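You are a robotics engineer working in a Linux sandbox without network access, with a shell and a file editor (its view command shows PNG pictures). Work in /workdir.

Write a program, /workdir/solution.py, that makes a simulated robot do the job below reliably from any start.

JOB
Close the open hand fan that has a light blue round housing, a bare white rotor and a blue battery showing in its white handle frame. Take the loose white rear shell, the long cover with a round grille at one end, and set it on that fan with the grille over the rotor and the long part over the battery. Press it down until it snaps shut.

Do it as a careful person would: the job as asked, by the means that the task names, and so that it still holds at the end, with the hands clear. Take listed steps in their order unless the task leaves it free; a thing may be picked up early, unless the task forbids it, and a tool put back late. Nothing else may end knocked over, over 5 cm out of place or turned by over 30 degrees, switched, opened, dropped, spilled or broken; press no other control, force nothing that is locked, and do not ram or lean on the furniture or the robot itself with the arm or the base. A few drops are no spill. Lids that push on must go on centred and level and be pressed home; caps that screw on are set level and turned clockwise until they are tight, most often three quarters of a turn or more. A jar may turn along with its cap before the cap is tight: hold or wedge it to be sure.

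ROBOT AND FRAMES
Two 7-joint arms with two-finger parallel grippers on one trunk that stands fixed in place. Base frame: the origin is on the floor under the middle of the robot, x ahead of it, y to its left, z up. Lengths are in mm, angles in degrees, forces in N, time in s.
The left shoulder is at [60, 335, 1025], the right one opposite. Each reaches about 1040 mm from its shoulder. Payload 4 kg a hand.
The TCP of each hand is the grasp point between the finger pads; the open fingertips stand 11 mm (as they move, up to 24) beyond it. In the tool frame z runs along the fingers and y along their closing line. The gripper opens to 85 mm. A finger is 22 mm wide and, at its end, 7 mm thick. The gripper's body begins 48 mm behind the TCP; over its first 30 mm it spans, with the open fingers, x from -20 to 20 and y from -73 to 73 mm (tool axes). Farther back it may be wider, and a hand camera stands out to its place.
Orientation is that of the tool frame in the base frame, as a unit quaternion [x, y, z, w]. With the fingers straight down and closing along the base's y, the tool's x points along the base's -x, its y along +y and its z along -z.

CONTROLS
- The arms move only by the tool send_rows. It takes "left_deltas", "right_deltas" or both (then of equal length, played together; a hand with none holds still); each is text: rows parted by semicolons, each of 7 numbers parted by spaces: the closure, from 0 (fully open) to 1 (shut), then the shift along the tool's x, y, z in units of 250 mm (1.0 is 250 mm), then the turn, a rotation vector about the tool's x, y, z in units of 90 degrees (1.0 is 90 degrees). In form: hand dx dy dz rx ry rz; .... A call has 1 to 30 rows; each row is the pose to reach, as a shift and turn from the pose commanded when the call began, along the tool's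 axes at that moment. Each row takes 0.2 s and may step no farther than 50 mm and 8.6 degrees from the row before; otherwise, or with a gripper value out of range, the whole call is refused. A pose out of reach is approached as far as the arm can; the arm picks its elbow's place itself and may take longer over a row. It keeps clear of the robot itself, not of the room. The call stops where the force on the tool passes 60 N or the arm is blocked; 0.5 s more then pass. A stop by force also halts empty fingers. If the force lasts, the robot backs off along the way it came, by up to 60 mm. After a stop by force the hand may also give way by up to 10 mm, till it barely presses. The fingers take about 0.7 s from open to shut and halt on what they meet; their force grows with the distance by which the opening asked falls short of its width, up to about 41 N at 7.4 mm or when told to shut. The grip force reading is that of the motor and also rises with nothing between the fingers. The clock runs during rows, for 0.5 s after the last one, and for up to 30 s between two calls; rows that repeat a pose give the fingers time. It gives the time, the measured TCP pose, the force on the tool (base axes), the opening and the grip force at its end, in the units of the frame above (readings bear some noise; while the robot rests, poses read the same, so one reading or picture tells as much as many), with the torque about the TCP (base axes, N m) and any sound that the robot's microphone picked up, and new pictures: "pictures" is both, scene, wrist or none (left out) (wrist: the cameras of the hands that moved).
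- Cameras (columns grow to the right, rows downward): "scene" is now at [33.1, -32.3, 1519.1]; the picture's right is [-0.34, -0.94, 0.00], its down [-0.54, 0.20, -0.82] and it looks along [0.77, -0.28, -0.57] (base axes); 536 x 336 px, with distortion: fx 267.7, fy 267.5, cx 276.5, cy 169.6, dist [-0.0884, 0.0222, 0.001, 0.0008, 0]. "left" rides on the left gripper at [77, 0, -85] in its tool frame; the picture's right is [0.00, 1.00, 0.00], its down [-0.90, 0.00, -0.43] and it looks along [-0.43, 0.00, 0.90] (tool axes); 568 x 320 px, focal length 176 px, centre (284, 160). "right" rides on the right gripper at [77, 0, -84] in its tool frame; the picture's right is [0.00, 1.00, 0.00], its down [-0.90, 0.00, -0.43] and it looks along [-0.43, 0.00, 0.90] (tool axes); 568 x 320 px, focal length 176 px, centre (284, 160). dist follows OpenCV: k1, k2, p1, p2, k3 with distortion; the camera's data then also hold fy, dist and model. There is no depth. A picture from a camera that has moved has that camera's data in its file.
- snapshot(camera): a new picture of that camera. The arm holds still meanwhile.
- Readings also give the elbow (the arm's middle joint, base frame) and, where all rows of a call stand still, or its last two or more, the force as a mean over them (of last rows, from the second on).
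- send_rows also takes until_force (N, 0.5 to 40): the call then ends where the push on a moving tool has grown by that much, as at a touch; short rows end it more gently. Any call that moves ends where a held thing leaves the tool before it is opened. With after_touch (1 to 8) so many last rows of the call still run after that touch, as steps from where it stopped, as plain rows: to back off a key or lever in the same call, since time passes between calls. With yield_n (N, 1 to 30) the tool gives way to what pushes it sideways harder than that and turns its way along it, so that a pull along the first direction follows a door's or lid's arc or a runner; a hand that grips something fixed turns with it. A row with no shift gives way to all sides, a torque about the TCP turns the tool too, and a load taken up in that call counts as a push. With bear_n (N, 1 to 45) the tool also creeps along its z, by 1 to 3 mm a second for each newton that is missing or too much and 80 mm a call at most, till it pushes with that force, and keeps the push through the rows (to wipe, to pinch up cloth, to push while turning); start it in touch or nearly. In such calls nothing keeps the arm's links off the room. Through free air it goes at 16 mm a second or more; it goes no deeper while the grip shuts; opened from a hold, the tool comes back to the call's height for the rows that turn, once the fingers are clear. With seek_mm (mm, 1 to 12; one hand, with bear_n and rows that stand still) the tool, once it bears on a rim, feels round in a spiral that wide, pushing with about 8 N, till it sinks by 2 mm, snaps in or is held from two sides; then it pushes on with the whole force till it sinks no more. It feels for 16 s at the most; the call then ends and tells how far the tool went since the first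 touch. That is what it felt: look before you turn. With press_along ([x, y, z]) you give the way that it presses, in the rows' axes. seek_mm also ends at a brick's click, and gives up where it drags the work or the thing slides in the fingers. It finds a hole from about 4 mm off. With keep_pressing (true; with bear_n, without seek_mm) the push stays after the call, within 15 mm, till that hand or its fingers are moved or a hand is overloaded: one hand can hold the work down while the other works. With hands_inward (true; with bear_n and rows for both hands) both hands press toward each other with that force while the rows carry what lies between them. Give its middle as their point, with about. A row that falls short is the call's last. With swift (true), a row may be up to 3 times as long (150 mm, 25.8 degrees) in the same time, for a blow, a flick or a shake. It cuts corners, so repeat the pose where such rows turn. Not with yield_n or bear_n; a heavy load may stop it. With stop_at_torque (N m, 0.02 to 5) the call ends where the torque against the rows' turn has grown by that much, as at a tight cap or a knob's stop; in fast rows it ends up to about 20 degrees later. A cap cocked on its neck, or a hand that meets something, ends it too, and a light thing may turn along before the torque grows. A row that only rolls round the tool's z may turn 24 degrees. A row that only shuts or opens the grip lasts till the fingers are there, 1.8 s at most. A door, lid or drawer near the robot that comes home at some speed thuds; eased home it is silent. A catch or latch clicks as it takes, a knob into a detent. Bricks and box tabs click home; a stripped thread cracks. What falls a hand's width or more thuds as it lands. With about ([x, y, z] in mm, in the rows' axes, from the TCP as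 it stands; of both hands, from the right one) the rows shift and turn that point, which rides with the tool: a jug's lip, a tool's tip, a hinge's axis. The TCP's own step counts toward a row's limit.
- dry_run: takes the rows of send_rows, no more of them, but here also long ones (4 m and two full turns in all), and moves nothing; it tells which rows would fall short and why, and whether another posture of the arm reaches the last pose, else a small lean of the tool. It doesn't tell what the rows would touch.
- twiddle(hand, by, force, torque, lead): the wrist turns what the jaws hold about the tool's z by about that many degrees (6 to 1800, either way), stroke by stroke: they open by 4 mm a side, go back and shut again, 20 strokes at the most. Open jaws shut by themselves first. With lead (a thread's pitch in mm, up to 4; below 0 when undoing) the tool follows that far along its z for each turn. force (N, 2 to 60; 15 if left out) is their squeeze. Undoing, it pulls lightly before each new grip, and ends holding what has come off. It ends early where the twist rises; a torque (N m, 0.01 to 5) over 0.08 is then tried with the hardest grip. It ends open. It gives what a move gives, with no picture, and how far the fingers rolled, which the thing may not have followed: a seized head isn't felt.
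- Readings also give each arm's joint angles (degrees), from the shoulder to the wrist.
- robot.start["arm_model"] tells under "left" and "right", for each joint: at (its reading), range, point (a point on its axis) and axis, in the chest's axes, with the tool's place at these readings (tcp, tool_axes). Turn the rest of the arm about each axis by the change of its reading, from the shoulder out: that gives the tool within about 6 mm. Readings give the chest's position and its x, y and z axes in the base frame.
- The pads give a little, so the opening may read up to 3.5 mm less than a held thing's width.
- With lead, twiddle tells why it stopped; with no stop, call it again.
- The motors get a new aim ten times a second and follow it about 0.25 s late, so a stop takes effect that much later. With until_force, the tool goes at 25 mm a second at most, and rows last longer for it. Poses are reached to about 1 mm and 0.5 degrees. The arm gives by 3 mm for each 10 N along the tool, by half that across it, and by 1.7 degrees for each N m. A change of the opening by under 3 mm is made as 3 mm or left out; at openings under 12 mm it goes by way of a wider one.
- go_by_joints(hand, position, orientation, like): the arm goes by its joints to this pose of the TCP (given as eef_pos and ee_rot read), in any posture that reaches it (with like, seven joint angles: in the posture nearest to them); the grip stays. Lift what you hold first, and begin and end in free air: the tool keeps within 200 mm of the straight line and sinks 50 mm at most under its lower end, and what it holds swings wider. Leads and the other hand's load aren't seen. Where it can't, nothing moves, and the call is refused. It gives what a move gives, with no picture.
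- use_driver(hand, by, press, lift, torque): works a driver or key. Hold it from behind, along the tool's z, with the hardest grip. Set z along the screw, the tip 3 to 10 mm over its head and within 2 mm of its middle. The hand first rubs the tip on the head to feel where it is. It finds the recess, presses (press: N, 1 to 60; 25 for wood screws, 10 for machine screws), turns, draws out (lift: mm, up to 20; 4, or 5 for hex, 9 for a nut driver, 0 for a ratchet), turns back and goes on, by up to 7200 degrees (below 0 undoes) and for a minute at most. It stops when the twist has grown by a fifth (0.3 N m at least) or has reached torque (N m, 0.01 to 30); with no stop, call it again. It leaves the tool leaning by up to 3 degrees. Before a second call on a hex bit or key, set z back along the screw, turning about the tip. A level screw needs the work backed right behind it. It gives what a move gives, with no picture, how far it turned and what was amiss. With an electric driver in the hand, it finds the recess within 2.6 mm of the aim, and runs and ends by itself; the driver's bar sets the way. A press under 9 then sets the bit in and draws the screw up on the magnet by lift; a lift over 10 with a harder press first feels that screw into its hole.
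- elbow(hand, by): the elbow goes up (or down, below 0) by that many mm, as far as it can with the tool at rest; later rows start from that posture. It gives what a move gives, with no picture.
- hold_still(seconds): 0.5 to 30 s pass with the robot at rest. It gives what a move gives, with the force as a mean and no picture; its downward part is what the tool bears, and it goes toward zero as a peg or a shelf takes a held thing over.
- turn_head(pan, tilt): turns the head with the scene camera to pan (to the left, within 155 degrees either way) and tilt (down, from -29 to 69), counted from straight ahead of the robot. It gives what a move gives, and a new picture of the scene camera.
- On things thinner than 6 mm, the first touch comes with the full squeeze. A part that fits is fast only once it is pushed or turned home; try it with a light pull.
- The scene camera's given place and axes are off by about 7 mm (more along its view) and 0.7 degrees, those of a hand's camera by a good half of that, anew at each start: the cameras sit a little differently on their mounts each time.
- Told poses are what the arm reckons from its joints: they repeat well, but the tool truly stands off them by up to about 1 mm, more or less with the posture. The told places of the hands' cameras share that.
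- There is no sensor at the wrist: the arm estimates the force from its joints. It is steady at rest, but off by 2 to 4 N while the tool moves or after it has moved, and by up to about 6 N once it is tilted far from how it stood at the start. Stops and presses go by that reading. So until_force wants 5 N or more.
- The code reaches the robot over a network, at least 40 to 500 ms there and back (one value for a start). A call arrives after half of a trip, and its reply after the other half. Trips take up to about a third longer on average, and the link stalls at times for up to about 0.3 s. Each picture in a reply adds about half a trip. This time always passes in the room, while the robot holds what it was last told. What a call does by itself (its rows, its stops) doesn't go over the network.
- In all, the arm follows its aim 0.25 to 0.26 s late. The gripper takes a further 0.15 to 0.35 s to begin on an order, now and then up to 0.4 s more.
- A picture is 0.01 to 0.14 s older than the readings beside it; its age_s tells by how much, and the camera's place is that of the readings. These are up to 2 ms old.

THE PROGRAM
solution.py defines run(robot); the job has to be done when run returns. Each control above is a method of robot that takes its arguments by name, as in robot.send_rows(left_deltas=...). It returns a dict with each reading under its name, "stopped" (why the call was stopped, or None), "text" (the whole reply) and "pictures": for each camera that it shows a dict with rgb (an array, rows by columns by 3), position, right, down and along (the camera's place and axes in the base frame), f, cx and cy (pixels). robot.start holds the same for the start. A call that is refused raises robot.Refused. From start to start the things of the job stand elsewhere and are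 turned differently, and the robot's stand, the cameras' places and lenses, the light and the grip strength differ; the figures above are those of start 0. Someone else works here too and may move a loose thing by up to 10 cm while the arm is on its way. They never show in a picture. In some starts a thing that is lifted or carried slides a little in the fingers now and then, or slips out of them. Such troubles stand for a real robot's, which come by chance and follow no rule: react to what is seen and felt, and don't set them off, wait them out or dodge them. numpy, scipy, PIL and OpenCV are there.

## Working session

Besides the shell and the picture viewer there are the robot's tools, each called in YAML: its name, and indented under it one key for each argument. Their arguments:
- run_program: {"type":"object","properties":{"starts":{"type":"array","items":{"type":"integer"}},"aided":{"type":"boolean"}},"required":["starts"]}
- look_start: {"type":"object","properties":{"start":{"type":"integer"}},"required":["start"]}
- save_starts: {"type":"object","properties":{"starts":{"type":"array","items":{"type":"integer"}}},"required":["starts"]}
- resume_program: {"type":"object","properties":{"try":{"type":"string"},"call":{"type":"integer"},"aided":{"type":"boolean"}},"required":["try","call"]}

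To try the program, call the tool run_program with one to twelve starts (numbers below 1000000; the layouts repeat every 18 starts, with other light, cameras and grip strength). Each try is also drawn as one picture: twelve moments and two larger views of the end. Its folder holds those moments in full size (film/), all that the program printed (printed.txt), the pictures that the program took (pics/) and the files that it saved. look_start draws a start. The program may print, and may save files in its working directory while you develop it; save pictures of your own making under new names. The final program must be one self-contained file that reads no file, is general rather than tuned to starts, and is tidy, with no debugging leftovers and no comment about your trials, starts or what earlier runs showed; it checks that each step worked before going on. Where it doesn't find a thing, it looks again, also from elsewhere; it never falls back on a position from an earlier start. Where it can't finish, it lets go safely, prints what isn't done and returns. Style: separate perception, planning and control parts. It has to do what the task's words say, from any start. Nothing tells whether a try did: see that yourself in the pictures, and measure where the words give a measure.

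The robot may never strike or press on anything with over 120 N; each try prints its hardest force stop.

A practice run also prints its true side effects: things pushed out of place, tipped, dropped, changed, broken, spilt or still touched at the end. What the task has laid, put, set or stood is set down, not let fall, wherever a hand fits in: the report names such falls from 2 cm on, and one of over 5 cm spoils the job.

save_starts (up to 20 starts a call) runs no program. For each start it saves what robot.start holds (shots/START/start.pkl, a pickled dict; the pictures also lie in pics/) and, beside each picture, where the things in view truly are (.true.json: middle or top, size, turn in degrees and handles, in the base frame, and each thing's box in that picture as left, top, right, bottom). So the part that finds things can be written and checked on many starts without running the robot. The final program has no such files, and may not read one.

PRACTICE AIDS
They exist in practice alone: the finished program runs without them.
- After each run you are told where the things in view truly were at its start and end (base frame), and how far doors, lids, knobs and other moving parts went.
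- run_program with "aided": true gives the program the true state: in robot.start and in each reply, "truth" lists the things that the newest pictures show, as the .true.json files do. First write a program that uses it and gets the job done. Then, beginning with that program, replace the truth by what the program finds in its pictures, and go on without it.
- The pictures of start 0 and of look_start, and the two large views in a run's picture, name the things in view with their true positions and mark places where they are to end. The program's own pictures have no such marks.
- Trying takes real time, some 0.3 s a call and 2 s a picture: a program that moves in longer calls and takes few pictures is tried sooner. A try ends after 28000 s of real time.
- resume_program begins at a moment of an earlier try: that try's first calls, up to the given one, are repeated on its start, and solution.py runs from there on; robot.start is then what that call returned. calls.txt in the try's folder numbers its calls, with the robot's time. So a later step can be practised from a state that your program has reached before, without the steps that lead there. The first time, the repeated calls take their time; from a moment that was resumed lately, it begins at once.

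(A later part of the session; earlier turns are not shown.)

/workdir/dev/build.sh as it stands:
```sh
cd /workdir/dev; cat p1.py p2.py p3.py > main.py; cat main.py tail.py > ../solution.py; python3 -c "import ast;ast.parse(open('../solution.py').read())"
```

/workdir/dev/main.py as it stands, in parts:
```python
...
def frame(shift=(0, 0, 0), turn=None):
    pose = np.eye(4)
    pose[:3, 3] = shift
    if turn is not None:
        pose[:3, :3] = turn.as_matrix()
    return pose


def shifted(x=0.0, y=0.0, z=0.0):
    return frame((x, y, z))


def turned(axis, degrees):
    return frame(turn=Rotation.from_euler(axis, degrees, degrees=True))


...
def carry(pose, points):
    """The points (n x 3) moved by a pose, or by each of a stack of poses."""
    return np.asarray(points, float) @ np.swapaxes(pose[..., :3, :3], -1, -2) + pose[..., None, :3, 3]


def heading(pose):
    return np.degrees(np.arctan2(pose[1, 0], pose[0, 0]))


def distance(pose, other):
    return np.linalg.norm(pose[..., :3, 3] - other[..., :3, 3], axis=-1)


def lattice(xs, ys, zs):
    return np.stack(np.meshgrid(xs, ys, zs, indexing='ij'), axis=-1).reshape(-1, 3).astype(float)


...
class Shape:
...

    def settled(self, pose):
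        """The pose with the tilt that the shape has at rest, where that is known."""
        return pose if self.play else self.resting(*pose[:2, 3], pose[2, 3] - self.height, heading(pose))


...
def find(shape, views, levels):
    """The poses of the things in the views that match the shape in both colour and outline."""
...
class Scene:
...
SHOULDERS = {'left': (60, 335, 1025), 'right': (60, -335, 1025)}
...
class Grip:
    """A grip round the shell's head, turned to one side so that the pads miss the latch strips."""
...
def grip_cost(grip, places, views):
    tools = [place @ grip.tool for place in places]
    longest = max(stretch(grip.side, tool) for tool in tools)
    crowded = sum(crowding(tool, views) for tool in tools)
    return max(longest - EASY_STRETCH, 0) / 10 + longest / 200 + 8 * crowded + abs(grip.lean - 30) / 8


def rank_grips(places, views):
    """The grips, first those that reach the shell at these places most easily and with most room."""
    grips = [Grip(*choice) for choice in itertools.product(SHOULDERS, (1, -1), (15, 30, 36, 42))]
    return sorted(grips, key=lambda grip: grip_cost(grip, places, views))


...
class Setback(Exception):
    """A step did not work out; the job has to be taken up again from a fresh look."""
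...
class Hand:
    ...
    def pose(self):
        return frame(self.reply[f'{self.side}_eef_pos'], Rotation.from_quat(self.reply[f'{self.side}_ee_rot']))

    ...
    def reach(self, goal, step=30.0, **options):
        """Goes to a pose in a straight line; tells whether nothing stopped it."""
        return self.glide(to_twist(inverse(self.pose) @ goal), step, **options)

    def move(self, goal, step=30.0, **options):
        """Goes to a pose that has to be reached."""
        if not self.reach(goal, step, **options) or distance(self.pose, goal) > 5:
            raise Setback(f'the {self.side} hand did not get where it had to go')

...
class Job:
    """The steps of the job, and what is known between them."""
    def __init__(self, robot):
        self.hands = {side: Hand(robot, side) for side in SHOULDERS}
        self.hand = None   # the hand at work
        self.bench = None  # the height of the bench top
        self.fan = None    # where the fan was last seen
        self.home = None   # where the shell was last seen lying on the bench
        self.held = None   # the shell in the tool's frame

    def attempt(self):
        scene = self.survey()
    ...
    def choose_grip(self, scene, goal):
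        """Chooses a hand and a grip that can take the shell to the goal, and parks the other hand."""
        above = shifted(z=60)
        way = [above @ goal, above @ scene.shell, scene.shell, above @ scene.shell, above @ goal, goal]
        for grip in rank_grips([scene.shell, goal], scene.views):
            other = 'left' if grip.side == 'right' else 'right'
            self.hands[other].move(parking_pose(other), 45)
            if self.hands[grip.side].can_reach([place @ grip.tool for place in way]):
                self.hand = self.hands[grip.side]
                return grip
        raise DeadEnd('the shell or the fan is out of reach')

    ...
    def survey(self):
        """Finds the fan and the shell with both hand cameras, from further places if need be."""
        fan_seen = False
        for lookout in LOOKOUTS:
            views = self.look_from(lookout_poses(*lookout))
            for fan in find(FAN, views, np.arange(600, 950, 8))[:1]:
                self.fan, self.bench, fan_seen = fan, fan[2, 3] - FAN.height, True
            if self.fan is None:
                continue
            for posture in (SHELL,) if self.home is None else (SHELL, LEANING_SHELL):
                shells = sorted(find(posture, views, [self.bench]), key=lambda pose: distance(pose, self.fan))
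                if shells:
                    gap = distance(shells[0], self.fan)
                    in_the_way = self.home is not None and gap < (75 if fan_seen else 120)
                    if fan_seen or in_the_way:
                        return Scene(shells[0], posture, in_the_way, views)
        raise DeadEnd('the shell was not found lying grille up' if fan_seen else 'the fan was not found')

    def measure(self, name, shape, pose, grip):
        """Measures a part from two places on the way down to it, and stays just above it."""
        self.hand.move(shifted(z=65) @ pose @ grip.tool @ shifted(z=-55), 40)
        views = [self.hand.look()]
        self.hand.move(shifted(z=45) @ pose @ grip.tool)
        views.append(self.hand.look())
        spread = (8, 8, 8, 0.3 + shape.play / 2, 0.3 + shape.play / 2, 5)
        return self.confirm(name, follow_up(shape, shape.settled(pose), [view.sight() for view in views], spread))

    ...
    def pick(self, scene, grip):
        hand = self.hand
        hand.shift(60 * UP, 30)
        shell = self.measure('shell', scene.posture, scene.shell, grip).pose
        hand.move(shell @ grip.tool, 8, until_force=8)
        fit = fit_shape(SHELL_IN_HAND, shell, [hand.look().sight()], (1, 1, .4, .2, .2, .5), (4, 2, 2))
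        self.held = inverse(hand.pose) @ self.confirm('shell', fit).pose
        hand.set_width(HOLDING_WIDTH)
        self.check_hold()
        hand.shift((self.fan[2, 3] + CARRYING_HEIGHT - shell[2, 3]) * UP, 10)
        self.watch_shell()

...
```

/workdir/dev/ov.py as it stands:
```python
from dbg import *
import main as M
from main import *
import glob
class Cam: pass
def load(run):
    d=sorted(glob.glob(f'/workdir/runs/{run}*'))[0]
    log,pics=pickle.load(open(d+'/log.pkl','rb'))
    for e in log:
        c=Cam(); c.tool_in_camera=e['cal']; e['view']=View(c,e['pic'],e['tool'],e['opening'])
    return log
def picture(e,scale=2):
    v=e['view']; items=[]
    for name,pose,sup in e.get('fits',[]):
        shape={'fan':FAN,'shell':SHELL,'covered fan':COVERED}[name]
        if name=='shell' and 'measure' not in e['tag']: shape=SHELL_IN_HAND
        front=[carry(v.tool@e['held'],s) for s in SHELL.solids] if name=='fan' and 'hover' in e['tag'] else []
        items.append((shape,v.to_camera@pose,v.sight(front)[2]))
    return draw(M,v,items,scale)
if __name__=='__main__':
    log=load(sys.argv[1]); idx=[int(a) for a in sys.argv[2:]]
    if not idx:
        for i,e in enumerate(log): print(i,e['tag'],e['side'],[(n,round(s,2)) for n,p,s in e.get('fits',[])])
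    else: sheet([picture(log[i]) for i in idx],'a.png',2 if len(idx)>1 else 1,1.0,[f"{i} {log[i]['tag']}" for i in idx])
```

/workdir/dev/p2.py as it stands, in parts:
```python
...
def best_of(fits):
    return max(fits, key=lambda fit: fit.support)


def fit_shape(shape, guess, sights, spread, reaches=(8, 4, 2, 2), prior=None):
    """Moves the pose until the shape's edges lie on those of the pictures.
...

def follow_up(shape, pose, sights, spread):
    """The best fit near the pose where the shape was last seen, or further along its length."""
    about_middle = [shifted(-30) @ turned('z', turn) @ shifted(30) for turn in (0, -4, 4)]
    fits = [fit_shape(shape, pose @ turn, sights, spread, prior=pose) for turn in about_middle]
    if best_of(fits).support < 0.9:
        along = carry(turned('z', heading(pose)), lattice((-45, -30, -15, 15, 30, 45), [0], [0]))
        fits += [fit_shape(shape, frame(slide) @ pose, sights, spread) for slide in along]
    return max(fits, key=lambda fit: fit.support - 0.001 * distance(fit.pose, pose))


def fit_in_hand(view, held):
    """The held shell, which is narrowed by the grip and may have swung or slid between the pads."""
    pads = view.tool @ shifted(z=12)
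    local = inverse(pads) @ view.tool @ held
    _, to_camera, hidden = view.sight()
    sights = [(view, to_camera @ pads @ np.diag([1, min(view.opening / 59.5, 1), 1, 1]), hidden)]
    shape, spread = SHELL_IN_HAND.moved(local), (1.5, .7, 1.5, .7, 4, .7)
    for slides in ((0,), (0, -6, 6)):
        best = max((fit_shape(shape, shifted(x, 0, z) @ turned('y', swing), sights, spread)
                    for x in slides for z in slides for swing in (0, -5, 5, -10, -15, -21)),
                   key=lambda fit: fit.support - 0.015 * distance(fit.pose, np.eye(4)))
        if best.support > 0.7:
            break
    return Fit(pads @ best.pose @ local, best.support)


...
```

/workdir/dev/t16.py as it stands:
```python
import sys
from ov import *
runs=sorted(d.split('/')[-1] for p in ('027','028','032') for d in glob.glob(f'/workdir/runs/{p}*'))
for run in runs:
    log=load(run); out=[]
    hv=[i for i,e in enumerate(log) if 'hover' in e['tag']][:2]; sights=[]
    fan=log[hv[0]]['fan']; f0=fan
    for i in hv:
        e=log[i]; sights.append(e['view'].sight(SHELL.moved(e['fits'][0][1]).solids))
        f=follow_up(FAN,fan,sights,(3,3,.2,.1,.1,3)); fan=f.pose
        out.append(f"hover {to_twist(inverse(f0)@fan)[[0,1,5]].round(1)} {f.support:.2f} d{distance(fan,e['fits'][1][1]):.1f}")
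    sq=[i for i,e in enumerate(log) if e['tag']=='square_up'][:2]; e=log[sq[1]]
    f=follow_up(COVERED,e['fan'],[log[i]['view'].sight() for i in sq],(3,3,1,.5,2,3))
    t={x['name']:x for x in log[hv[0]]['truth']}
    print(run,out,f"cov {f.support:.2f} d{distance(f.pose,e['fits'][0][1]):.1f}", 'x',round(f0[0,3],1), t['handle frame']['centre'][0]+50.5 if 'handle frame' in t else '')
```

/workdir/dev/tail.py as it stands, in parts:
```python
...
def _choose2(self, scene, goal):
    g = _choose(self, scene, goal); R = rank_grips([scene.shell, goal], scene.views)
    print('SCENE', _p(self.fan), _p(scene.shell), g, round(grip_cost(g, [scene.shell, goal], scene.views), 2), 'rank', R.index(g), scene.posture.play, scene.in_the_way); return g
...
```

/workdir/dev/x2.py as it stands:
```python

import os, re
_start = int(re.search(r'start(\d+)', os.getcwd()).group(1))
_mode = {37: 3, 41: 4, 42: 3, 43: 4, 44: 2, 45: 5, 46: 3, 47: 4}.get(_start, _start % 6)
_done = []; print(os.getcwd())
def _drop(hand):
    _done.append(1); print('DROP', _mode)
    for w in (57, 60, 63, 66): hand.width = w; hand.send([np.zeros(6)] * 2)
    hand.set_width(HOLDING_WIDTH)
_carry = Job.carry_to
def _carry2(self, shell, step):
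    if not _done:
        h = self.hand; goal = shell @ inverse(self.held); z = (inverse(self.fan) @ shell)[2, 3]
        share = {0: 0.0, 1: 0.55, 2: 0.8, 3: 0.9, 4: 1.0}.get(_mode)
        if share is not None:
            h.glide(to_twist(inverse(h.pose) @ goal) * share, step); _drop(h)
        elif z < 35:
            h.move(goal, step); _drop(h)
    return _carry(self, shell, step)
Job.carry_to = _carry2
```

```bash
cd /workdir/dev; python3 - <<'EOF'
s=open('p2.py').read()
old=s[s.index('def follow_up('):s.index('def fit_in_hand')]
new='''def follow_up(shape, pose, sights, spread):
    """The best fit near the pose where the shape was last seen.

    The long edges still match a part that has moved along its length, so a middling fit has to
    stand comparison with fits from further along.
    """
    about_middle = [shifted(-30) @ turned('z', turn) @ shifted(30) for turn in (0, -4, 4)]
    near = best_of(fit_shape(shape, pose @ turn, sights, spread, prior=pose) for turn in about_middle)
    if near.support > 0.9:
        return near
    slides = carry(turned('z', heading(pose)), lattice((-45, -30, -15, 15, 30, 45), [0], [0]))
    far = best_of(fit_shape(shape, frame(slide) @ pose, sights, spread) for slide in slides)
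    if far.support > near.support + 0.03 and distance(far.pose, near.pose) > 7:
        return fit_shape(shape, far.pose, sights, spread)
    return near


'''
open('p2.py','w').write(s.replace(old,new))
EOF
sh build.sh; OMP_NUM_THREADS=1 python3 t16.py | cut -c1-140;  OMP_NUM_THREADS=1 python3 t15.py
```

```text
027_start10 ['hover [ 0.  -0.2 -0. ] 0.97 d0.0', 'hover [ 0.3 -0.2 -0.1] 0.97 d0.0'] cov 0.82 d0.0 x 836.9 836.5
027_start11 ['hover [-0.2 -0.1 -0.1] 0.95 d0.0', 'hover [-0.2  0.  -0.1] 0.95 d0.0'] cov 0.74 d0.0 x 837.1 836.5
027_start12 ['hover [-0.1 -0.  -0. ] 0.99 d0.0', 'hover [ 0.3  0.3 -0.3] 0.67 d0.0'] cov 0.80 d0.0 x 787.6 786.5
027_start13 ['hover [-0.2 -0.3 -0.1] 0.98 d0.0', 'hover [-0.  -0.3 -0.3] 0.94 d0.0'] cov 0.80 d0.0 x 837.8 836.5
027_start14 ['hover [ 0.4 -0.6 -0.3] 0.98 d0.0', 'hover [ 0.5 -0.6 -0.3] 0.96 d0.0'] cov 0.80 d0.0 x 838.6 836.5
027_start7 ['hover [0.5 0.6 0.2] 0.96 d0.0', 'hover [0.5 0.5 0.2] 0.96 d0.0'] cov 0.80 d0.0 x 837.5 836.5
028_start15 ['hover [ 0.1 -0.2 -0.1] 0.95 d0.0', 'hover [ 0.1 -0.3 -0.1] 0.95 d0.0'] cov 0.90 d0.0 x 837.6 836.5
028_start16 ['hover [-0.3  0.2  0.2] 0.97 d0.0', 'hover [-0.2  0.2  0.2] 0.97 d0.0'] cov 0.80 d0.0 x 835.2 836.5
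028_start17 ['hover [ 0.1 -0.4 -0.3] 0.94 d0.0', 'hover [ 0.3 -0.4 -0.3] 0.92 d0.0'] cov 0.93 d0.0 x 838.3 836.5
028_start31 ['hover [ 0.3 -0.2 -0.1] 0.84 d0.0', 'hover [ 0.  -0.1 -0.2] 0.83 d0.0'] cov 0.82 d0.0 x 835.9 836.5
028_start32 ['hover [ 1.4 -0.6 -0.5] 0.91 d0.0', 'hover [ 1.2 -0.6 -0.4] 0.89 d0.0'] cov 0.70 d0.0 x 839.5 836.5
028_start33 ['hover [0.1 0.  0. ] 0.97 d0.0', 'hover [ 0.   0.1 -0.1] 0.96 d0.0'] cov 0.80 d0.0 x 836.4 836.5
028_start34 ['hover [-0.4  0.1  0.1] 0.99 d0.0', 'hover [-0.3  0.2  0. ] 0.97 d0.0'] cov 0.80 d0.0 x 836.0 836.5
028_start35 ['hover [-0.2 -0.8  0. ] 0.96 d0.0', 'hover [-0.3 -0.6 -0.2] 0.90 d0.0'] cov 0.82 d0.0 x 836.9 836.5
032_start0 ['hover [-0.6  0.1  0. ] 0.98 d0.0', 'hover [-0.2 -0.2  0.1] 0.98 d0.0'] cov 0.81 d0.0 x 835.7 836.5
032_start12 ['hover [-0.2 -0.3 -0. ] 0.96 d0.0', 'hover [-0.1 -0.2 -0.2] 0.88 d0.0'] cov 0.79 d0.0 x 787.0 786.5
032_start15 ['hover [ 0.  -0.2 -0.3] 0.96 d0.0', 'hover [ 0.2 -0.6 -0.3] 0.94 d0.0'] cov 0.81 d0.0 x 838.0 836.5
032_start7 ['hover [0.2 0.3 0.2] 0.99 d0.0', 'hover [0.1 0.3 0.1] 0.99 d0.0'] cov 0.90 d0.0 x 837.2 836.5
nominal err 0.54
fan 252 good 113 good support min/5% [0.19 0.68] bad support top [0.74 0.68 0.61 0.6  0.56 0.51 0.5  0.5  0.5  0.45 0.42 0.41] bad>0.5 7
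[[29.03, 0.74, 19.94], [48.0, 0.68, 27.69], [74.57, 0.61, 26.07], [77.24, 0.6, 4.84], [83.09, 0.56, 31.56], [74.57, 0.51, 30.33], [83.09, 0.5, 30.52]]
nominal err 0.02
shell 252 good 166 good support min/5% [0.39 0.76] bad support top [0.76 0.74 0.59 0.56 0.55 0.54 0.47 0.44 0.43 0.43 0.41 0.39] bad>0.5 6
[[36.2, 0.76, 7.62], [30.57, 0.74, 4.41], [94.47, 0.59, 26.99], [98.09, 0.56, 38.01], [71.38, 0.55, 17.24], [94.47, 0.54, 35.82]]
nominal err 0.56
pick 252 good 35 good support min/5% [0.41 0.76] bad support top [0.8  0.78 0.77 0.77 0.76 0.63 0.62 0.6  0.59 0.59 0.58 0.56] bad>0.5 12
[[8.29, 0.8, 3.58], [12.63, 0.78, 6.89], [10.98, 0.77, 6.22], [9.84, 0.77, 5.51], [10.98, 0.76, 5.7], [15.25, 0.63, 12.57], [13.01, 0.62, 12.52], [14.24, 0.6, 13.0], [13.01, 0.59, 13.02], [16.71, 0.59, 14.56]]
nominal err 0.16
hover 252 good 118 good support min/5% [0.12 0.41] bad support top [0.99 0.99 0.99 0.96 0.95 0.73 0.65 0.63 0.53 0.47 0.47 0.45] bad>0.5 9
[[21.5, 0.99, 3.79], [66.47, 0.99, 3.69], [23.56, 0.99, 4.1], [22.49, 0.96, 3.69], [21.06, 0.95, 3.55], [19.71, 0.73, 3.73], [71.65, 0.65, 6.4], [59.37, 0.63, 6.87], [60.57, 0.53, 89.15]]
```

```bash
cd /workdir/dev; python3 - <<'EOF'
s=open('p3.py').read()
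def rep(a,b):
    global s
    assert s.count(a)==1,a
    s=s.replace(a,b)
rep('''def rank_grips(places, views):
    """The grips, first those that reach the shell at these places most easily and with most room."""
    grips = [Grip(*choice) for choice in itertools.product(SHOULDERS, (1, -1), (15, 30, 36, 42))]
    return sorted(grips, key=lambda grip: grip_cost(grip, places, views))
''','''def rank_grips(places, views, blocked=()):
    """The grips, first those that reach the shell at these places most easily and with most room."""
    def cost(grip):
        failures = sum((other.side == grip.side) + (other.sign == grip.sign) for other in blocked)
        return grip_cost(grip, places, views) + failures

    return sorted((Grip(*choice) for choice in itertools.product(SHOULDERS, (1, -1), (15, 30, 36, 42))), key=cost)
''')
rep('''        self.held = None   # the shell in the tool's frame
''','''        self.held = None   # the shell in the tool's frame
        self.blocked = []  # the grips with which the hand met something on its way down
''')
rep("rank_grips([scene.shell, goal], scene.views):","rank_grips([scene.shell, goal], scene.views, self.blocked):")
rep('''                shells = sorted(find(posture, views, [self.bench]), key=lambda pose: distance(pose, self.fan))
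                if shells:
                    gap = distance(shells[0], self.fan)
                    in_the_way = self.home is not None and gap < (75 if fan_seen else 120)
                    if fan_seen or in_the_way:
                        return Scene(shells[0], posture, in_the_way, views)
''','''                shells = [pose for pose in find(posture, views, [self.bench]) if posture.rests_at(pose, self.bench)]
                for shell in sorted(shells, key=lambda pose: distance(pose, self.fan))[:1]:
                    in_the_way = self.home is not None and distance(shell, self.fan) < (75 if fan_seen else 120)
                    if fan_seen or in_the_way:
                        return Scene(shell, posture, in_the_way, views)
''')
rep('''        self.hand.move(shifted(z=65) @ pose @ grip.tool @ shifted(z=-55), 40)''','''        self.hand.move(pose @ shifted(z=65) @ grip.tool @ shifted(z=-55), 40)''')
rep('''        self.hand.move(shifted(z=45) @ pose @ grip.tool)''','''        self.hand.move(pose @ shifted(z=45) @ grip.tool)''')
rep('''        hand.move(shell @ grip.tool, 8, until_force=8)
''','''        if not hand.reach(shell @ grip.tool, 8, until_force=8):
            self.blocked.append(grip)
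            raise Setback('the hand met something on its way to the shell')
''')
open('p3.py','w').write(s)
s=open('p1.py').read()
rep('''    def settled(self, pose):''','''    def rests_at(self, pose, bench):
        return abs(pose[2, 3] - bench - self.height) < 12 + 2 * self.play

    def settled(self, pose):''')
open('p1.py','w').write(s)
EOF
sed -i 's/R = rank_grips(\[scene.shell, goal\], scene.views)/R = rank_grips([scene.shell, goal], scene.views, self.blocked)/' tail.py
sh build.sh; cat main.py tail.py x2.py > ../solution.py; grep -h SCENE ../runs/02[678]*/trace.txt ../runs/03*/trace.txt | python3 -c "
import sys,re
d=[]
for l in sys.stdin:
    n=[float(x) for x in re.findall(r'-?\d+\.\d*',l)]
    d.append(round(n[8]-(n[2]-28.9),1))
print(sorted(d))"
```

```text
[9.8, 10.0, 10.0, 10.7, 11.2, 11.7, 11.8, 11.9, 12.1, 12.1, 12.2, 12.3, 12.3, 12.4, 12.4, 12.6, 12.7, 12.7, 12.7, 12.7, 12.8, 12.9, 13.0, 13.2, 13.3, 13.3, 13.3, 13.4, 13.4, 13.4, 13.7, 13.9, 13.9, 14.4, 14.6, 14.8, 14.8, 14.8, 15.0, 15.6, 30.9, 31.0, 31.0, 31.7, 31.9, 32.1, 32.9, 32.9, 34.1, 37.3, 37.5, 38.0, 38.1, 38.5, 38.6, 38.6, 38.8, 40.2]
```

```bash
cd /workdir/dev; cat >> x2.py <<'EOF'
_moves = {50: ('shell', -35, 10), 51: ('fan', 30, 5), 52: ('hover', 25, -20), 53: ('hover', -45, 5), 54: ('shell', 40, -70), 55: ('hover', 20, 80)}
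if _start in _moves:
    _done.append(1); _what, _dx, _dy = _moves[_start]; _once = []
    _survey = Job.survey
    def _survey2(self):
        sc = _survey(self)
        if not _once and _what != 'hover':
            _once.append(1); print('MOVED', _moves[_start])
            if _what == 'shell': sc.shell = shifted(_dx, _dy) @ sc.shell
            else: self.fan = shifted(_dx, _dy) @ self.fan
        return sc
    Job.survey = _survey2
    _set = Job.set_on_fan
    def _set2(self, grip):
        if not _once and _what == 'hover':
            _once.append(1); print('MOVED', _moves[_start]); self.fan = shifted(_dx, _dy) @ self.fan
        return _set(self, grip)
    Job.set_on_fan = _set2
EOF
cat main.py tail.py x2.py > ../solution.py
```

```text
(no output)
```

run_program:
  starts: [43,45,50,51,52,53,55]
  aided: true

```text
start 43: the program ran to its end; ended at 137 s after 72 calls; force stops 0; side effects: housing tipped; housing was pushed out of place; picture: runs/034_start43/film.png
truly, at the start (base frame, mm): handle frame middle [786.0, -22.0, 781.0], turned -88.0 degrees; box lid middle [775.0, -313.0, 881.0], turned to 100.0 degrees (shut 0.0, open 170.0); packed fan box middle [775.0, -157.0, 799.0], turned -90.0 degrees; empty fan box middle [775.0, -267.0, 799.0], turned -90.0 degrees; rear shell middle [733.0, 170.0, 779.0], turned -90.0 degrees; battery cell middle [751.0, -23.0, 777.0], turned -88.0 degrees; driver lever middle [831.0, 353.0, 802.0], turned to -0.0 degrees (shut 0.0, open 7.0); fan rotor middle [836.0, -20.0, 796.0], turned to 0.0 degrees (shut 0.0, open 360.0); electric screwdriver middle [822.0, 350.0, 778.0], turned -71.0 degrees; open hand fan middle [838.0, -20.0, 776.0], turned -88.0 degrees; wiping cloth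 middle [741.0, -462.0, 763.0], its own corners [[663.0, -389.0, 767.0], [669.0, -536.0, 763.0], [816.0, -534.0, 764.0], [810.0, -386.0, 763.0]], 100% lying open
truly, at the end (base frame, mm): handle frame middle [775.0, 37.0, 784.0], turned -155.0 degrees; box lid middle [775.0, -313.0, 881.0], turned to 100.0 degrees (shut 0.0, open 170.0); packed fan box middle [775.0, -157.0, 799.0], turned -90.0 degrees; battery cell middle [743.0, 24.0, 781.0], turned -155.0 degrees; empty fan box middle [775.0, -267.0, 799.0], turned -90.0 degrees; wiping cloth middle [741.0, -462.0, 763.0], its own corners [[663.0, -389.0, 767.0], [669.0, -536.0, 763.0], [816.0, -534.0, 764.0], [810.0, -386.0, 763.0]], 100% lying open; open hand fan middle [826.0, 49.0, 789.0], turned -155.0 degrees; fan rotor middle [817.0, 68.0, 789.0], turned to -13.6 degrees (shut 0.0, open 360.0); rear shell middle [733.0, 169.0, 779.0], turned -91.0 degrees; ink pad middle [900.0, -470.0, 768.0], turned -90.0 degrees; rubber stamp middle [935.0, -137.0, 798.0], turned -90.0 degrees; charger switch middle [969.0, -62.0, 787.0], turned to -0.0 degrees (shut 0.0, open 20.0); top third small parts cabinet drawer middle [1075.0, -378.0, 1008.0], slid to 0.0 (shut 0.0, open 125.0); cell charger middle [995.0, -40.0, 780.0], turned -90.0 degrees; second third small parts cabinet drawer middle [1075.0, -378.0, 935.0], slid to 0.0 (shut 0.0, open 125.0); top right small parts cabinet drawer middle [1075.0, -475.0, 1008.0], slid to 0.0 (shut 0.0, open 125.0)
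truly, parts that move: box lid turns from 0 (shut) to 170 (open) degrees: 100 at the start, 100 to 100 on the way, 100 at the end; driver lever turns from 0 (shut) to 7 (open) degrees: -0 at the start, -0 to -0 on the way, -0 at the end; fan rotor turns from 0 (shut) to 360 (open) degrees: 0 at the start, -13.6 to 15 on the way, -13.6 at the end; charger switch turns from 0 (shut) to 20 (open) degrees: -0 at the start, -0 to -0 on the way, -0 at the end; top left small parts cabinet drawer slides from 0 (shut) to 125 (open) mm: 0 at the start, 0 to 0 on the way, 0 at the end; second left small parts cabinet drawer slides from 0 (shut) to 125 (open) mm: 0 at the start, 0 to 0 on the way, 0 at the end; third left small parts cabinet drawer slides from 0 (shut) to 125 (open) mm: 0 at the start, 0 to 0 on the way, 0 at the end; direction slide slides from 0 (shut) to 6 (open) mm: 0 at the start, 0 to 0 on the way, 0 at the end
/workdir/runs/034_start43
DROP 4
Setback: the shell is not in the hand.
Setback: the shell lay askew at the fan and goes back to the bench.
Giving up: the fan was not found.
Not done: the shell is not snapped onto the fan.

start 45: the program ran to its end; ended at 176 s after 103 calls; force stops 0; side effects: none; picture: runs/034_start45/film.png
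truly, at the start (base frame, mm): handle frame middle [786.0, -22.0, 781.0], turned -88.0 degrees; rear shell middle [733.0, 170.0, 779.0], turned -90.0 degrees; packed fan box middle [741.0, -205.0, 799.0], turned -90.0 degrees; driver lever middle [831.0, 353.0, 802.0], turned to -0.0 degrees (shut 0.0, open 7.0); electric screwdriver middle [822.0, 350.0, 778.0], turned -71.0 degrees; box lid middle [741.0, -361.0, 881.0], turned to 100.0 degrees (shut 0.0, open 170.0); battery cell middle [751.0, -23.0, 777.0], turned -88.0 degrees
truly, at the end (base frame, mm): handle frame middle [791.0, -25.0, 781.0], turned -80.0 degrees; rear shell middle [791.0, -25.0, 793.0], turned -80.0 degrees; open hand fan middle [843.0, -15.0, 776.0], turned -80.0 degrees; packed fan box middle [741.0, -205.0, 799.0], turned -90.0 degrees; charger switch middle [969.0, -62.0, 787.0], turned to -0.0 degrees (shut 0.0, open 20.0); rubber stamp middle [901.0, -185.0, 798.0], turned -90.0 degrees; cell charger middle [995.0, -40.0, 780.0], turned -90.0 degrees; box lid middle [741.0, -361.0, 881.0], turned to 100.0 degrees (shut 0.0, open 170.0); empty fan box middle [741.0, -315.0, 799.0], turned -90.0 degrees; cell charger cord middle [1066.0, 0.0, 769.0]; second left small parts cabinet drawer middle [1075.0, -185.0, 935.0], slid to 0.0 (shut 0.0, open 125.0); top left small parts cabinet drawer middle [1075.0, -185.0, 1008.0], slid to 0.0 (shut 0.0, open 125.0); third left small parts cabinet drawer middle [1075.0, -185.0, 862.0], slid to 0.0 (shut 0.0, open 125.0); cell charger plug middle [1112.0, 40.0, 830.0], turned -90.0 degrees; bottom left small parts cabinet drawer middle [1075.0, -185.0, 789.0], slid to 0.0 (shut 0.0, open 125.0); air speed tester middle [1054.0, 192.0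, 778.0], turned -90.0 degrees
truly, parts that move: driver lever turns from 0 (shut) to 7 (open) degrees: -0 at the start, -0 to -0 on the way, -0 at the end; box lid turns from 0 (shut) to 170 (open) degrees: 100 at the start, 100 to 100 on the way, 100 at the end; fan rotor turns from 0 (shut) to 360 (open) degrees: 0 at the start, -0.4 to 0 on the way, -0.4 at the end; charger switch turns from 0 (shut) to 20 (open) degrees: -0 at the start, -0 to -0 on the way, -0 at the end; top left small parts cabinet drawer slides from 0 (shut) to 125 (open) mm: 0 at the start, 0 to 0 on the way, 0 at the end; second left small parts cabinet drawer slides from 0 (shut) to 125 (open) mm: 0 at the start, 0 to 0 on the way, 0 at the end; top second small parts cabinet drawer slides from 0 (shut) to 125 (open) mm: 0 at the start, 0 to 0 on the way, 0 at the end; third left small parts cabinet drawer slides from 0 (shut) to 125 (open) mm: 0 at the start, 0 to 0 on the way, 0 at the end
/workdir/runs/034_start45
DROP 5
Setback: the shell is not in the hand.
Setback: the shell lay askew at the fan and goes back to the bench.
The shell has snapped shut on the fan.

start 50: the program ran to its end; ended at 89 s after 49 calls; force stops 0; side effects: none; picture: runs/034_start50/film.png
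truly, at the start (base frame, mm): handle frame middle [786.0, -22.0, 781.0], turned -88.0 degrees; rear shell middle [733.0, 170.0, 779.0], turned -90.0 degrees; packed fan box middle [742.0, -205.0, 799.0], turned -90.0 degrees; driver lever middle [831.0, 353.0, 802.0], turned to -0.0 degrees (shut 0.0, open 7.0); electric screwdriver middle [822.0, 350.0, 778.0], turned -71.0 degrees; box lid middle [742.0, -361.0, 881.0], turned to 100.0 degrees (shut 0.0, open 170.0); battery cell middle [751.0, -23.0, 777.0], turned -88.0 degrees; empty fan box middle [742.0, -315.0, 799.0], turned -90.0 degrees
truly, at the end (base frame, mm): handle frame middle [790.0, -22.0, 781.0], turned -89.0 degrees; rear shell middle [790.0, -22.0, 793.0], turned -89.0 degrees; open hand fan middle [843.0, -21.0, 776.0], turned -89.0 degrees; packed fan box middle [742.0, -205.0, 799.0], turned -90.0 degrees; charger switch middle [969.0, -62.0, 787.0], turned to -0.0 degrees (shut 0.0, open 20.0); rubber stamp middle [902.0, -185.0, 798.0], turned -90.0 degrees; cell charger middle [995.0, -40.0, 780.0], turned -90.0 degrees; box lid middle [742.0, -361.0, 881.0], turned to 100.0 degrees (shut 0.0, open 170.0); empty fan box middle [742.0, -315.0, 799.0], turned -90.0 degrees; cell charger cord middle [1066.0, 0.0, 769.0]; second left small parts cabinet drawer middle [1075.0, -184.0, 935.0], slid to 0.0 (shut 0.0, open 125.0); top left small parts cabinet drawer middle [1075.0, -184.0, 1008.0], slid to 0.0 (shut 0.0, open 125.0); third left small parts cabinet drawer middle [1075.0, -184.0, 862.0], slid to 0.0 (shut 0.0, open 125.0); cell charger plug middle [1112.0, 40.0, 830.0], turned -90.0 degrees; bottom left small parts cabinet drawer middle [1075.0, -184.0, 789.0], slid to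 0.0 (shut 0.0, open 125.0); air speed tester middle [1053.0, 192.0, 778.0], turned -90.0 degrees
truly, parts that move: driver lever turns from 0 (shut) to 7 (open) degrees: -0 at the start, -0 to -0 on the way, -0 at the end; box lid turns from 0 (shut) to 170 (open) degrees: 100 at the start, 100 to 100 on the way, 100 at the end; fan rotor turns from 0 (shut) to 360 (open) degrees: 0 at the start, -0.1 to 0 on the way, -0.1 at the end; charger switch turns from 0 (shut) to 20 (open) degrees: -0 at the start, -0 to -0 on the way, -0 at the end; top left small parts cabinet drawer slides from 0 (shut) to 125 (open) mm: 0 at the start, 0 to 0 on the way, 0 at the end; second left small parts cabinet drawer slides from 0 (shut) to 125 (open) mm: 0 at the start, 0 to 0 on the way, 0 at the end; third left small parts cabinet drawer slides from 0 (shut) to 125 (open) mm: 0 at the start, 0 to 0 on the way, 0 at the end; direction slide slides from 0 (shut) to 6 (open) mm: 0 at the start, 0 to 0 on the way, 0 at the end
/workdir/runs/034_start50
MOVED ('shell', -35, 10)
The shell has snapped shut on the fan.

start 51: the program ran to its end; ended at 79 s after 48 calls; force stops 0; side effects: none; picture: runs/034_start51/film.png
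truly, at the start (base frame, mm): handle frame middle [786.0, -72.0, 781.0], turned -88.0 degrees; box lid middle [775.0, -374.0, 881.0], turned to 100.0 degrees (shut 0.0, open 170.0); packed fan box middle [775.0, -218.0, 799.0], turned -90.0 degrees; rear shell middle [733.0, 120.0, 779.0], turned -90.0 degrees; empty fan box middle [775.0, -328.0, 799.0], turned -90.0 degrees; battery cell middle [751.0, -73.0, 777.0], turned -88.0 degrees; driver lever middle [831.0, 303.0, 802.0], turned to -0.0 degrees (shut 0.0, open 7.0); electric screwdriver middle [822.0, 300.0, 778.0], turned -71.0 degrees; fan rotor middle [836.0, -70.0, 796.0], turned to 0.0 degrees (shut 0.0, open 360.0)
truly, at the end (base frame, mm): handle frame middle [789.0, -72.0, 781.0], turned -89.0 degrees; rear shell middle [789.0, -72.0, 793.0], turned -89.0 degrees; fan rotor middle [839.0, -71.0, 796.0], turned to -0.1 degrees (shut 0.0, open 360.0); battery cell middle [754.0, -73.0, 777.0], turned -89.0 degrees; open hand fan middle [842.0, -71.0, 776.0], turned -89.0 degrees; packed fan box middle [775.0, -218.0, 799.0], turned -90.0 degrees; charger switch middle [969.0, -112.0, 787.0], turned to -0.0 degrees (shut 0.0, open 20.0); rubber stamp middle [935.0, -198.0, 798.0], turned -90.0 degrees; cell charger middle [995.0, -90.0, 780.0], turned -90.0 degrees; empty fan box middle [775.0, -328.0, 799.0], turned -90.0 degrees; box lid middle [775.0, -374.0, 881.0], turned to 100.0 degrees (shut 0.0, open 170.0); cell charger cord middle [1066.0, -50.0, 769.0]; second left small parts cabinet drawer middle [1075.0, -235.0, 935.0], slid to 0.0 (shut 0.0, open 125.0); top left small parts cabinet drawer middle [1075.0, -235.0, 1008.0], slid to 0.0 (shut 0.0, open 125.0); third left small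 parts cabinet drawer middle [1075.0, -235.0, 862.0], slid to 0.0 (shut 0.0, open 125.0); cell charger plug middle [1112.0, -10.0, 830.0], turned -90.0 degrees
truly, parts that move: box lid turns from 0 (shut) to 170 (open) degrees: 100 at the start, 100 to 100 on the way, 100 at the end; driver lever turns from 0 (shut) to 7 (open) degrees: -0 at the start, -0 to -0 on the way, -0 at the end; fan rotor turns from 0 (shut) to 360 (open) degrees: 0 at the start, -0.1 to 0 on the way, -0.1 at the end; charger switch turns from 0 (shut) to 20 (open) degrees: -0 at the start, -0 to -0 on the way, -0 at the end; top left small parts cabinet drawer slides from 0 (shut) to 125 (open) mm: 0 at the start, 0 to 0 on the way, 0 at the end; second left small parts cabinet drawer slides from 0 (shut) to 125 (open) mm: 0 at the start, 0 to 0 on the way, 0 at the end; third left small parts cabinet drawer slides from 0 (shut) to 125 (open) mm: 0 at the start, 0 to 0 on the way, 0 at the end; bottom left small parts cabinet drawer slides from 0 (shut) to 125 (open) mm: 0 at the start, 0 to 0 on the way, 0 at the end
/workdir/runs/034_start51
MOVED ('fan', 30, 5)
The shell has snapped shut on the fan.

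start 52: the program ran to its end; ended at 123 s after 76 calls; force stops 0; side effects: none; picture: runs/034_start52/film.png
truly, at the start (base frame, mm): handle frame middle [786.0, -72.0, 781.0], turned -88.0 degrees; rear shell middle [733.0, 120.0, 779.0], turned -90.0 degrees; driver lever middle [831.0, 303.0, 802.0], turned to -0.0 degrees (shut 0.0, open 7.0); electric screwdriver middle [822.0, 300.0, 778.0], turned -71.0 degrees; packed fan box middle [724.0, -255.0, 799.0], turned -90.0 degrees; box lid middle [724.0, -411.0, 881.0], turned to 100.0 degrees (shut 0.0, open 170.0); battery cell middle [751.0, -73.0, 777.0], turned -88.0 degrees
truly, at the end (base frame, mm): handle frame middle [789.0, -72.0, 781.0], turned -89.0 degrees; rear shell middle [789.0, -72.0, 793.0], turned -89.0 degrees; fan rotor middle [839.0, -71.0, 796.0], turned to -0.1 degrees (shut 0.0, open 360.0); battery cell middle [754.0, -72.0, 777.0], turned -89.0 degrees; open hand fan middle [842.0, -71.0, 776.0], turned -89.0 degrees; packed fan box middle [724.0, -255.0, 799.0], turned -90.0 degrees; charger switch middle [969.0, -112.0, 787.0], turned to -0.0 degrees (shut 0.0, open 20.0); rubber stamp middle [884.0, -235.0, 798.0], turned -90.0 degrees; cell charger middle [995.0, -90.0, 780.0], turned -90.0 degrees; cell charger cord middle [1066.0, -50.0, 769.0]; second left small parts cabinet drawer middle [1075.0, -234.0, 935.0], slid to 0.0 (shut 0.0, open 125.0); empty fan box middle [724.0, -365.0, 799.0], turned -90.0 degrees; top left small parts cabinet drawer middle [1075.0, -234.0, 1008.0], slid to 0.0 (shut 0.0, open 125.0); third left small parts cabinet drawer middle [1075.0, -234.0, 862.0], slid to 0.0 (shut 0.0, open 125.0); cell charger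 plug middle [1112.0, -10.0, 830.0], turned -90.0 degrees; box lid middle [724.0, -411.0, 881.0], turned to 100.0 degrees (shut 0.0, open 170.0)
truly, parts that move: driver lever turns from 0 (shut) to 7 (open) degrees: -0 at the start, -0 to -0 on the way, -0 at the end; box lid turns from 0 (shut) to 170 (open) degrees: 100 at the start, 100 to 100 on the way, 100 at the end; fan rotor turns from 0 (shut) to 360 (open) degrees: 0 at the start, -0.1 to 0.1 on the way, -0.1 at the end; top left small parts cabinet drawer slides from 0 (shut) to 125 (open) mm: 0 at the start, 0 to 0 on the way, 0 at the end; second left small parts cabinet drawer slides from 0 (shut) to 125 (open) mm: 0 at the start, 0 to 0 on the way, 0 at the end; third left small parts cabinet drawer slides from 0 (shut) to 125 (open) mm: 0 at the start, 0 to 0 on the way, 0 at the end; top second small parts cabinet drawer slides from 0 (shut) to 125 (open) mm: 0 at the start, 0 to 0 on the way, 0 at the end; charger switch turns from 0 (shut) to 20 (open) degrees: -0 at the start, -0 to -0 on the way, -0 at the end
/workdir/runs/034_start52
MOVED ('hover', 25, -20)
Setback: the fan is not where it was expected.
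The shell has snapped shut on the fan.

start 53: the program ran to its end; ended at 73 s after 48 calls; force stops 0; side effects: none; picture: runs/034_start53/film.png
truly, at the start (base frame, mm): handle frame middle [786.0, -72.0, 781.0], turned -88.0 degrees; packed fan box middle [724.0, -255.0, 799.0], turned -90.0 degrees; box lid middle [724.0, -411.0, 881.0], turned to 100.0 degrees (shut 0.0, open 170.0); battery cell middle [751.0, -73.0, 777.0], turned -88.0 degrees; empty fan box middle [724.0, -365.0, 799.0], turned -90.0 degrees; rear shell middle [733.0, 120.0, 779.0], turned -90.0 degrees; fan rotor middle [836.0, -70.0, 796.0], turned to 0.0 degrees (shut 0.0, open 360.0); driver lever middle [831.0, 303.0, 802.0], turned to -0.0 degrees (shut 0.0, open 7.0); electric screwdriver middle [822.0, 300.0, 778.0], turned -71.0 degrees; open hand fan middle [838.0, -70.0, 776.0], turned -88.0 degrees; rubber stamp middle [884.0, -235.0, 798.0], turned -90.0 degrees
truly, at the end (base frame, mm): handle frame middle [789.0, -73.0, 781.0], turned -88.0 degrees; rear shell middle [789.0, -72.0, 793.0], turned -88.0 degrees; fan rotor middle [839.0, -71.0, 796.0], turned to -0.0 degrees (shut 0.0, open 360.0); battery cell middle [754.0, -74.0, 777.0], turned -88.0 degrees; open hand fan middle [841.0, -71.0, 776.0], turned -88.0 degrees; packed fan box middle [724.0, -255.0, 799.0], turned -90.0 degrees; charger switch middle [969.0, -112.0, 787.0], turned to -0.0 degrees (shut 0.0, open 20.0); rubber stamp middle [884.0, -235.0, 798.0], turned -90.0 degrees; cell charger middle [995.0, -90.0, 780.0], turned -90.0 degrees; second left small parts cabinet drawer middle [1075.0, -235.0, 935.0], slid to 0.0 (shut 0.0, open 125.0); cell charger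 cord middle [1066.0, -50.0, 769.0]; empty fan box middle [724.0, -365.0, 799.0], turned -90.0 degrees; top left small parts cabinet drawer middle [1075.0, -235.0, 1008.0], slid to 0.0 (shut 0.0, open 125.0); third left small parts cabinet drawer middle [1075.0, -235.0, 862.0], slid to 0.0 (shut 0.0, open 125.0); cell charger plug middle [1112.0, -10.0, 830.0], turned -90.0 degrees; box lid middle [724.0, -411.0, 881.0], turned to 100.0 degrees (shut 0.0, open 170.0)
truly, parts that move: box lid turns from 0 (shut) to 170 (open) degrees: 100 at the start, 100 to 100 on the way, 100 at the end; fan rotor turns from 0 (shut) to 360 (open) degrees: 0 at the start, 0 to 0 on the way, -0 at the end; driver lever turns from 0 (shut) to 7 (open) degrees: -0 at the start, -0 to -0 on the way, -0 at the end; charger switch turns from 0 (shut) to 20 (open) degrees: -0 at the start, -0 to -0 on the way, -0 at the end; top left small parts cabinet drawer slides from 0 (shut) to 125 (open) mm: 0 at the start, 0 to 0 on the way, 0 at the end; second left small parts cabinet drawer slides from 0 (shut) to 125 (open) mm: 0 at the start, 0 to 0 on the way, 0 at the end; third left small parts cabinet drawer slides from 0 (shut) to 125 (open) mm: 0 at the start, 0 to 0 on the way, 0 at the end; bottom left small parts cabinet drawer slides from 0 (shut) to 125 (open) mm: 0 at the start, 0 to 0 on the way, 0 at the end
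/workdir/runs/034_start53
MOVED ('hover', -45, 5)
The shell has snapped shut on the fan.

start 55: the program ran to its end; ended at 119 s after 76 calls; force stops 0; side effects: none; picture: runs/034_start55/film.png
truly, at the start (base frame, mm): handle frame middle [786.0, -72.0, 781.0], turned -88.0 degrees; rear shell middle [733.0, 120.0, 779.0], turned -90.0 degrees; driver lever middle [831.0, 303.0, 802.0], turned to -0.0 degrees (shut 0.0, open 7.0); electric screwdriver middle [822.0, 300.0, 778.0], turned -71.0 degrees; battery cell middle [751.0, -73.0, 777.0], turned -88.0 degrees; box lid middle [775.0, -364.0, 881.0], turned to 100.0 degrees (shut 0.0, open 170.0); packed fan box middle [775.0, -208.0, 799.0], turned -90.0 degrees
truly, at the end (base frame, mm): handle frame middle [790.0, -72.0, 781.0], turned -89.0 degrees; rear shell middle [789.0, -72.0, 793.0], turned -89.0 degrees; fan rotor middle [839.0, -71.0, 796.0], turned to 0.1 degrees (shut 0.0, open 360.0); battery cell middle [755.0, -73.0, 777.0], turned -89.0 degrees; open hand fan middle [842.0, -71.0, 776.0], turned -89.0 degrees; packed fan box middle [775.0, -208.0, 799.0], turned -90.0 degrees; rubber stamp middle [935.0, -188.0, 798.0], turned -90.0 degrees; charger switch middle [969.0, -112.0, 787.0], turned to -0.0 degrees (shut 0.0, open 20.0); cell charger middle [995.0, -90.0, 780.0], turned -90.0 degrees; empty fan box middle [775.0, -318.0, 799.0], turned -90.0 degrees; box lid middle [775.0, -364.0, 881.0], turned to 100.0 degrees (shut 0.0, open 170.0); second left small parts cabinet drawer middle [1075.0, -235.0, 935.0], slid to 0.0 (shut 0.0, open 125.0); cell charger cord middle [1066.0, -50.0, 769.0]; top left small parts cabinet drawer middle [1075.0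, -235.0, 1008.0], slid to 0.0 (shut 0.0, open 125.0); third left small parts cabinet drawer middle [1075.0, -235.0, 862.0], slid to 0.0 (shut 0.0, open 125.0); cell charger plug middle [1112.0, -10.0, 830.0], turned -90.0 degrees
truly, parts that move: driver lever turns from 0 (shut) to 7 (open) degrees: -0 at the start, -0 to -0 on the way, -0 at the end; box lid turns from 0 (shut) to 170 (open) degrees: 100 at the start, 100 to 100 on the way, 100 at the end; fan rotor turns from 0 (shut) to 360 (open) degrees: 0 at the start, 0 to 0.1 on the way, 0.1 at the end; top left small parts cabinet drawer slides from 0 (shut) to 125 (open) mm: 0 at the start, 0 to 0 on the way, 0 at the end; second left small parts cabinet drawer slides from 0 (shut) to 125 (open) mm: 0 at the start, 0 to 0 on the way, 0 at the end; third left small parts cabinet drawer slides from 0 (shut) to 125 (open) mm: 0 at the start, 0 to 0 on the way, 0 at the end; top second small parts cabinet drawer slides from 0 (shut) to 125 (open) mm: 0 at the start, 0 to 0 on the way, 0 at the end; charger switch turns from 0 (shut) to 20 (open) degrees: -0 at the start, -0 to -0 on the way, -0 at the end
/workdir/runs/034_start55
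MOVED ('hover', 20, 80)
Setback: the fan is not where it was expected.
The shell has snapped shut on the fan.
```

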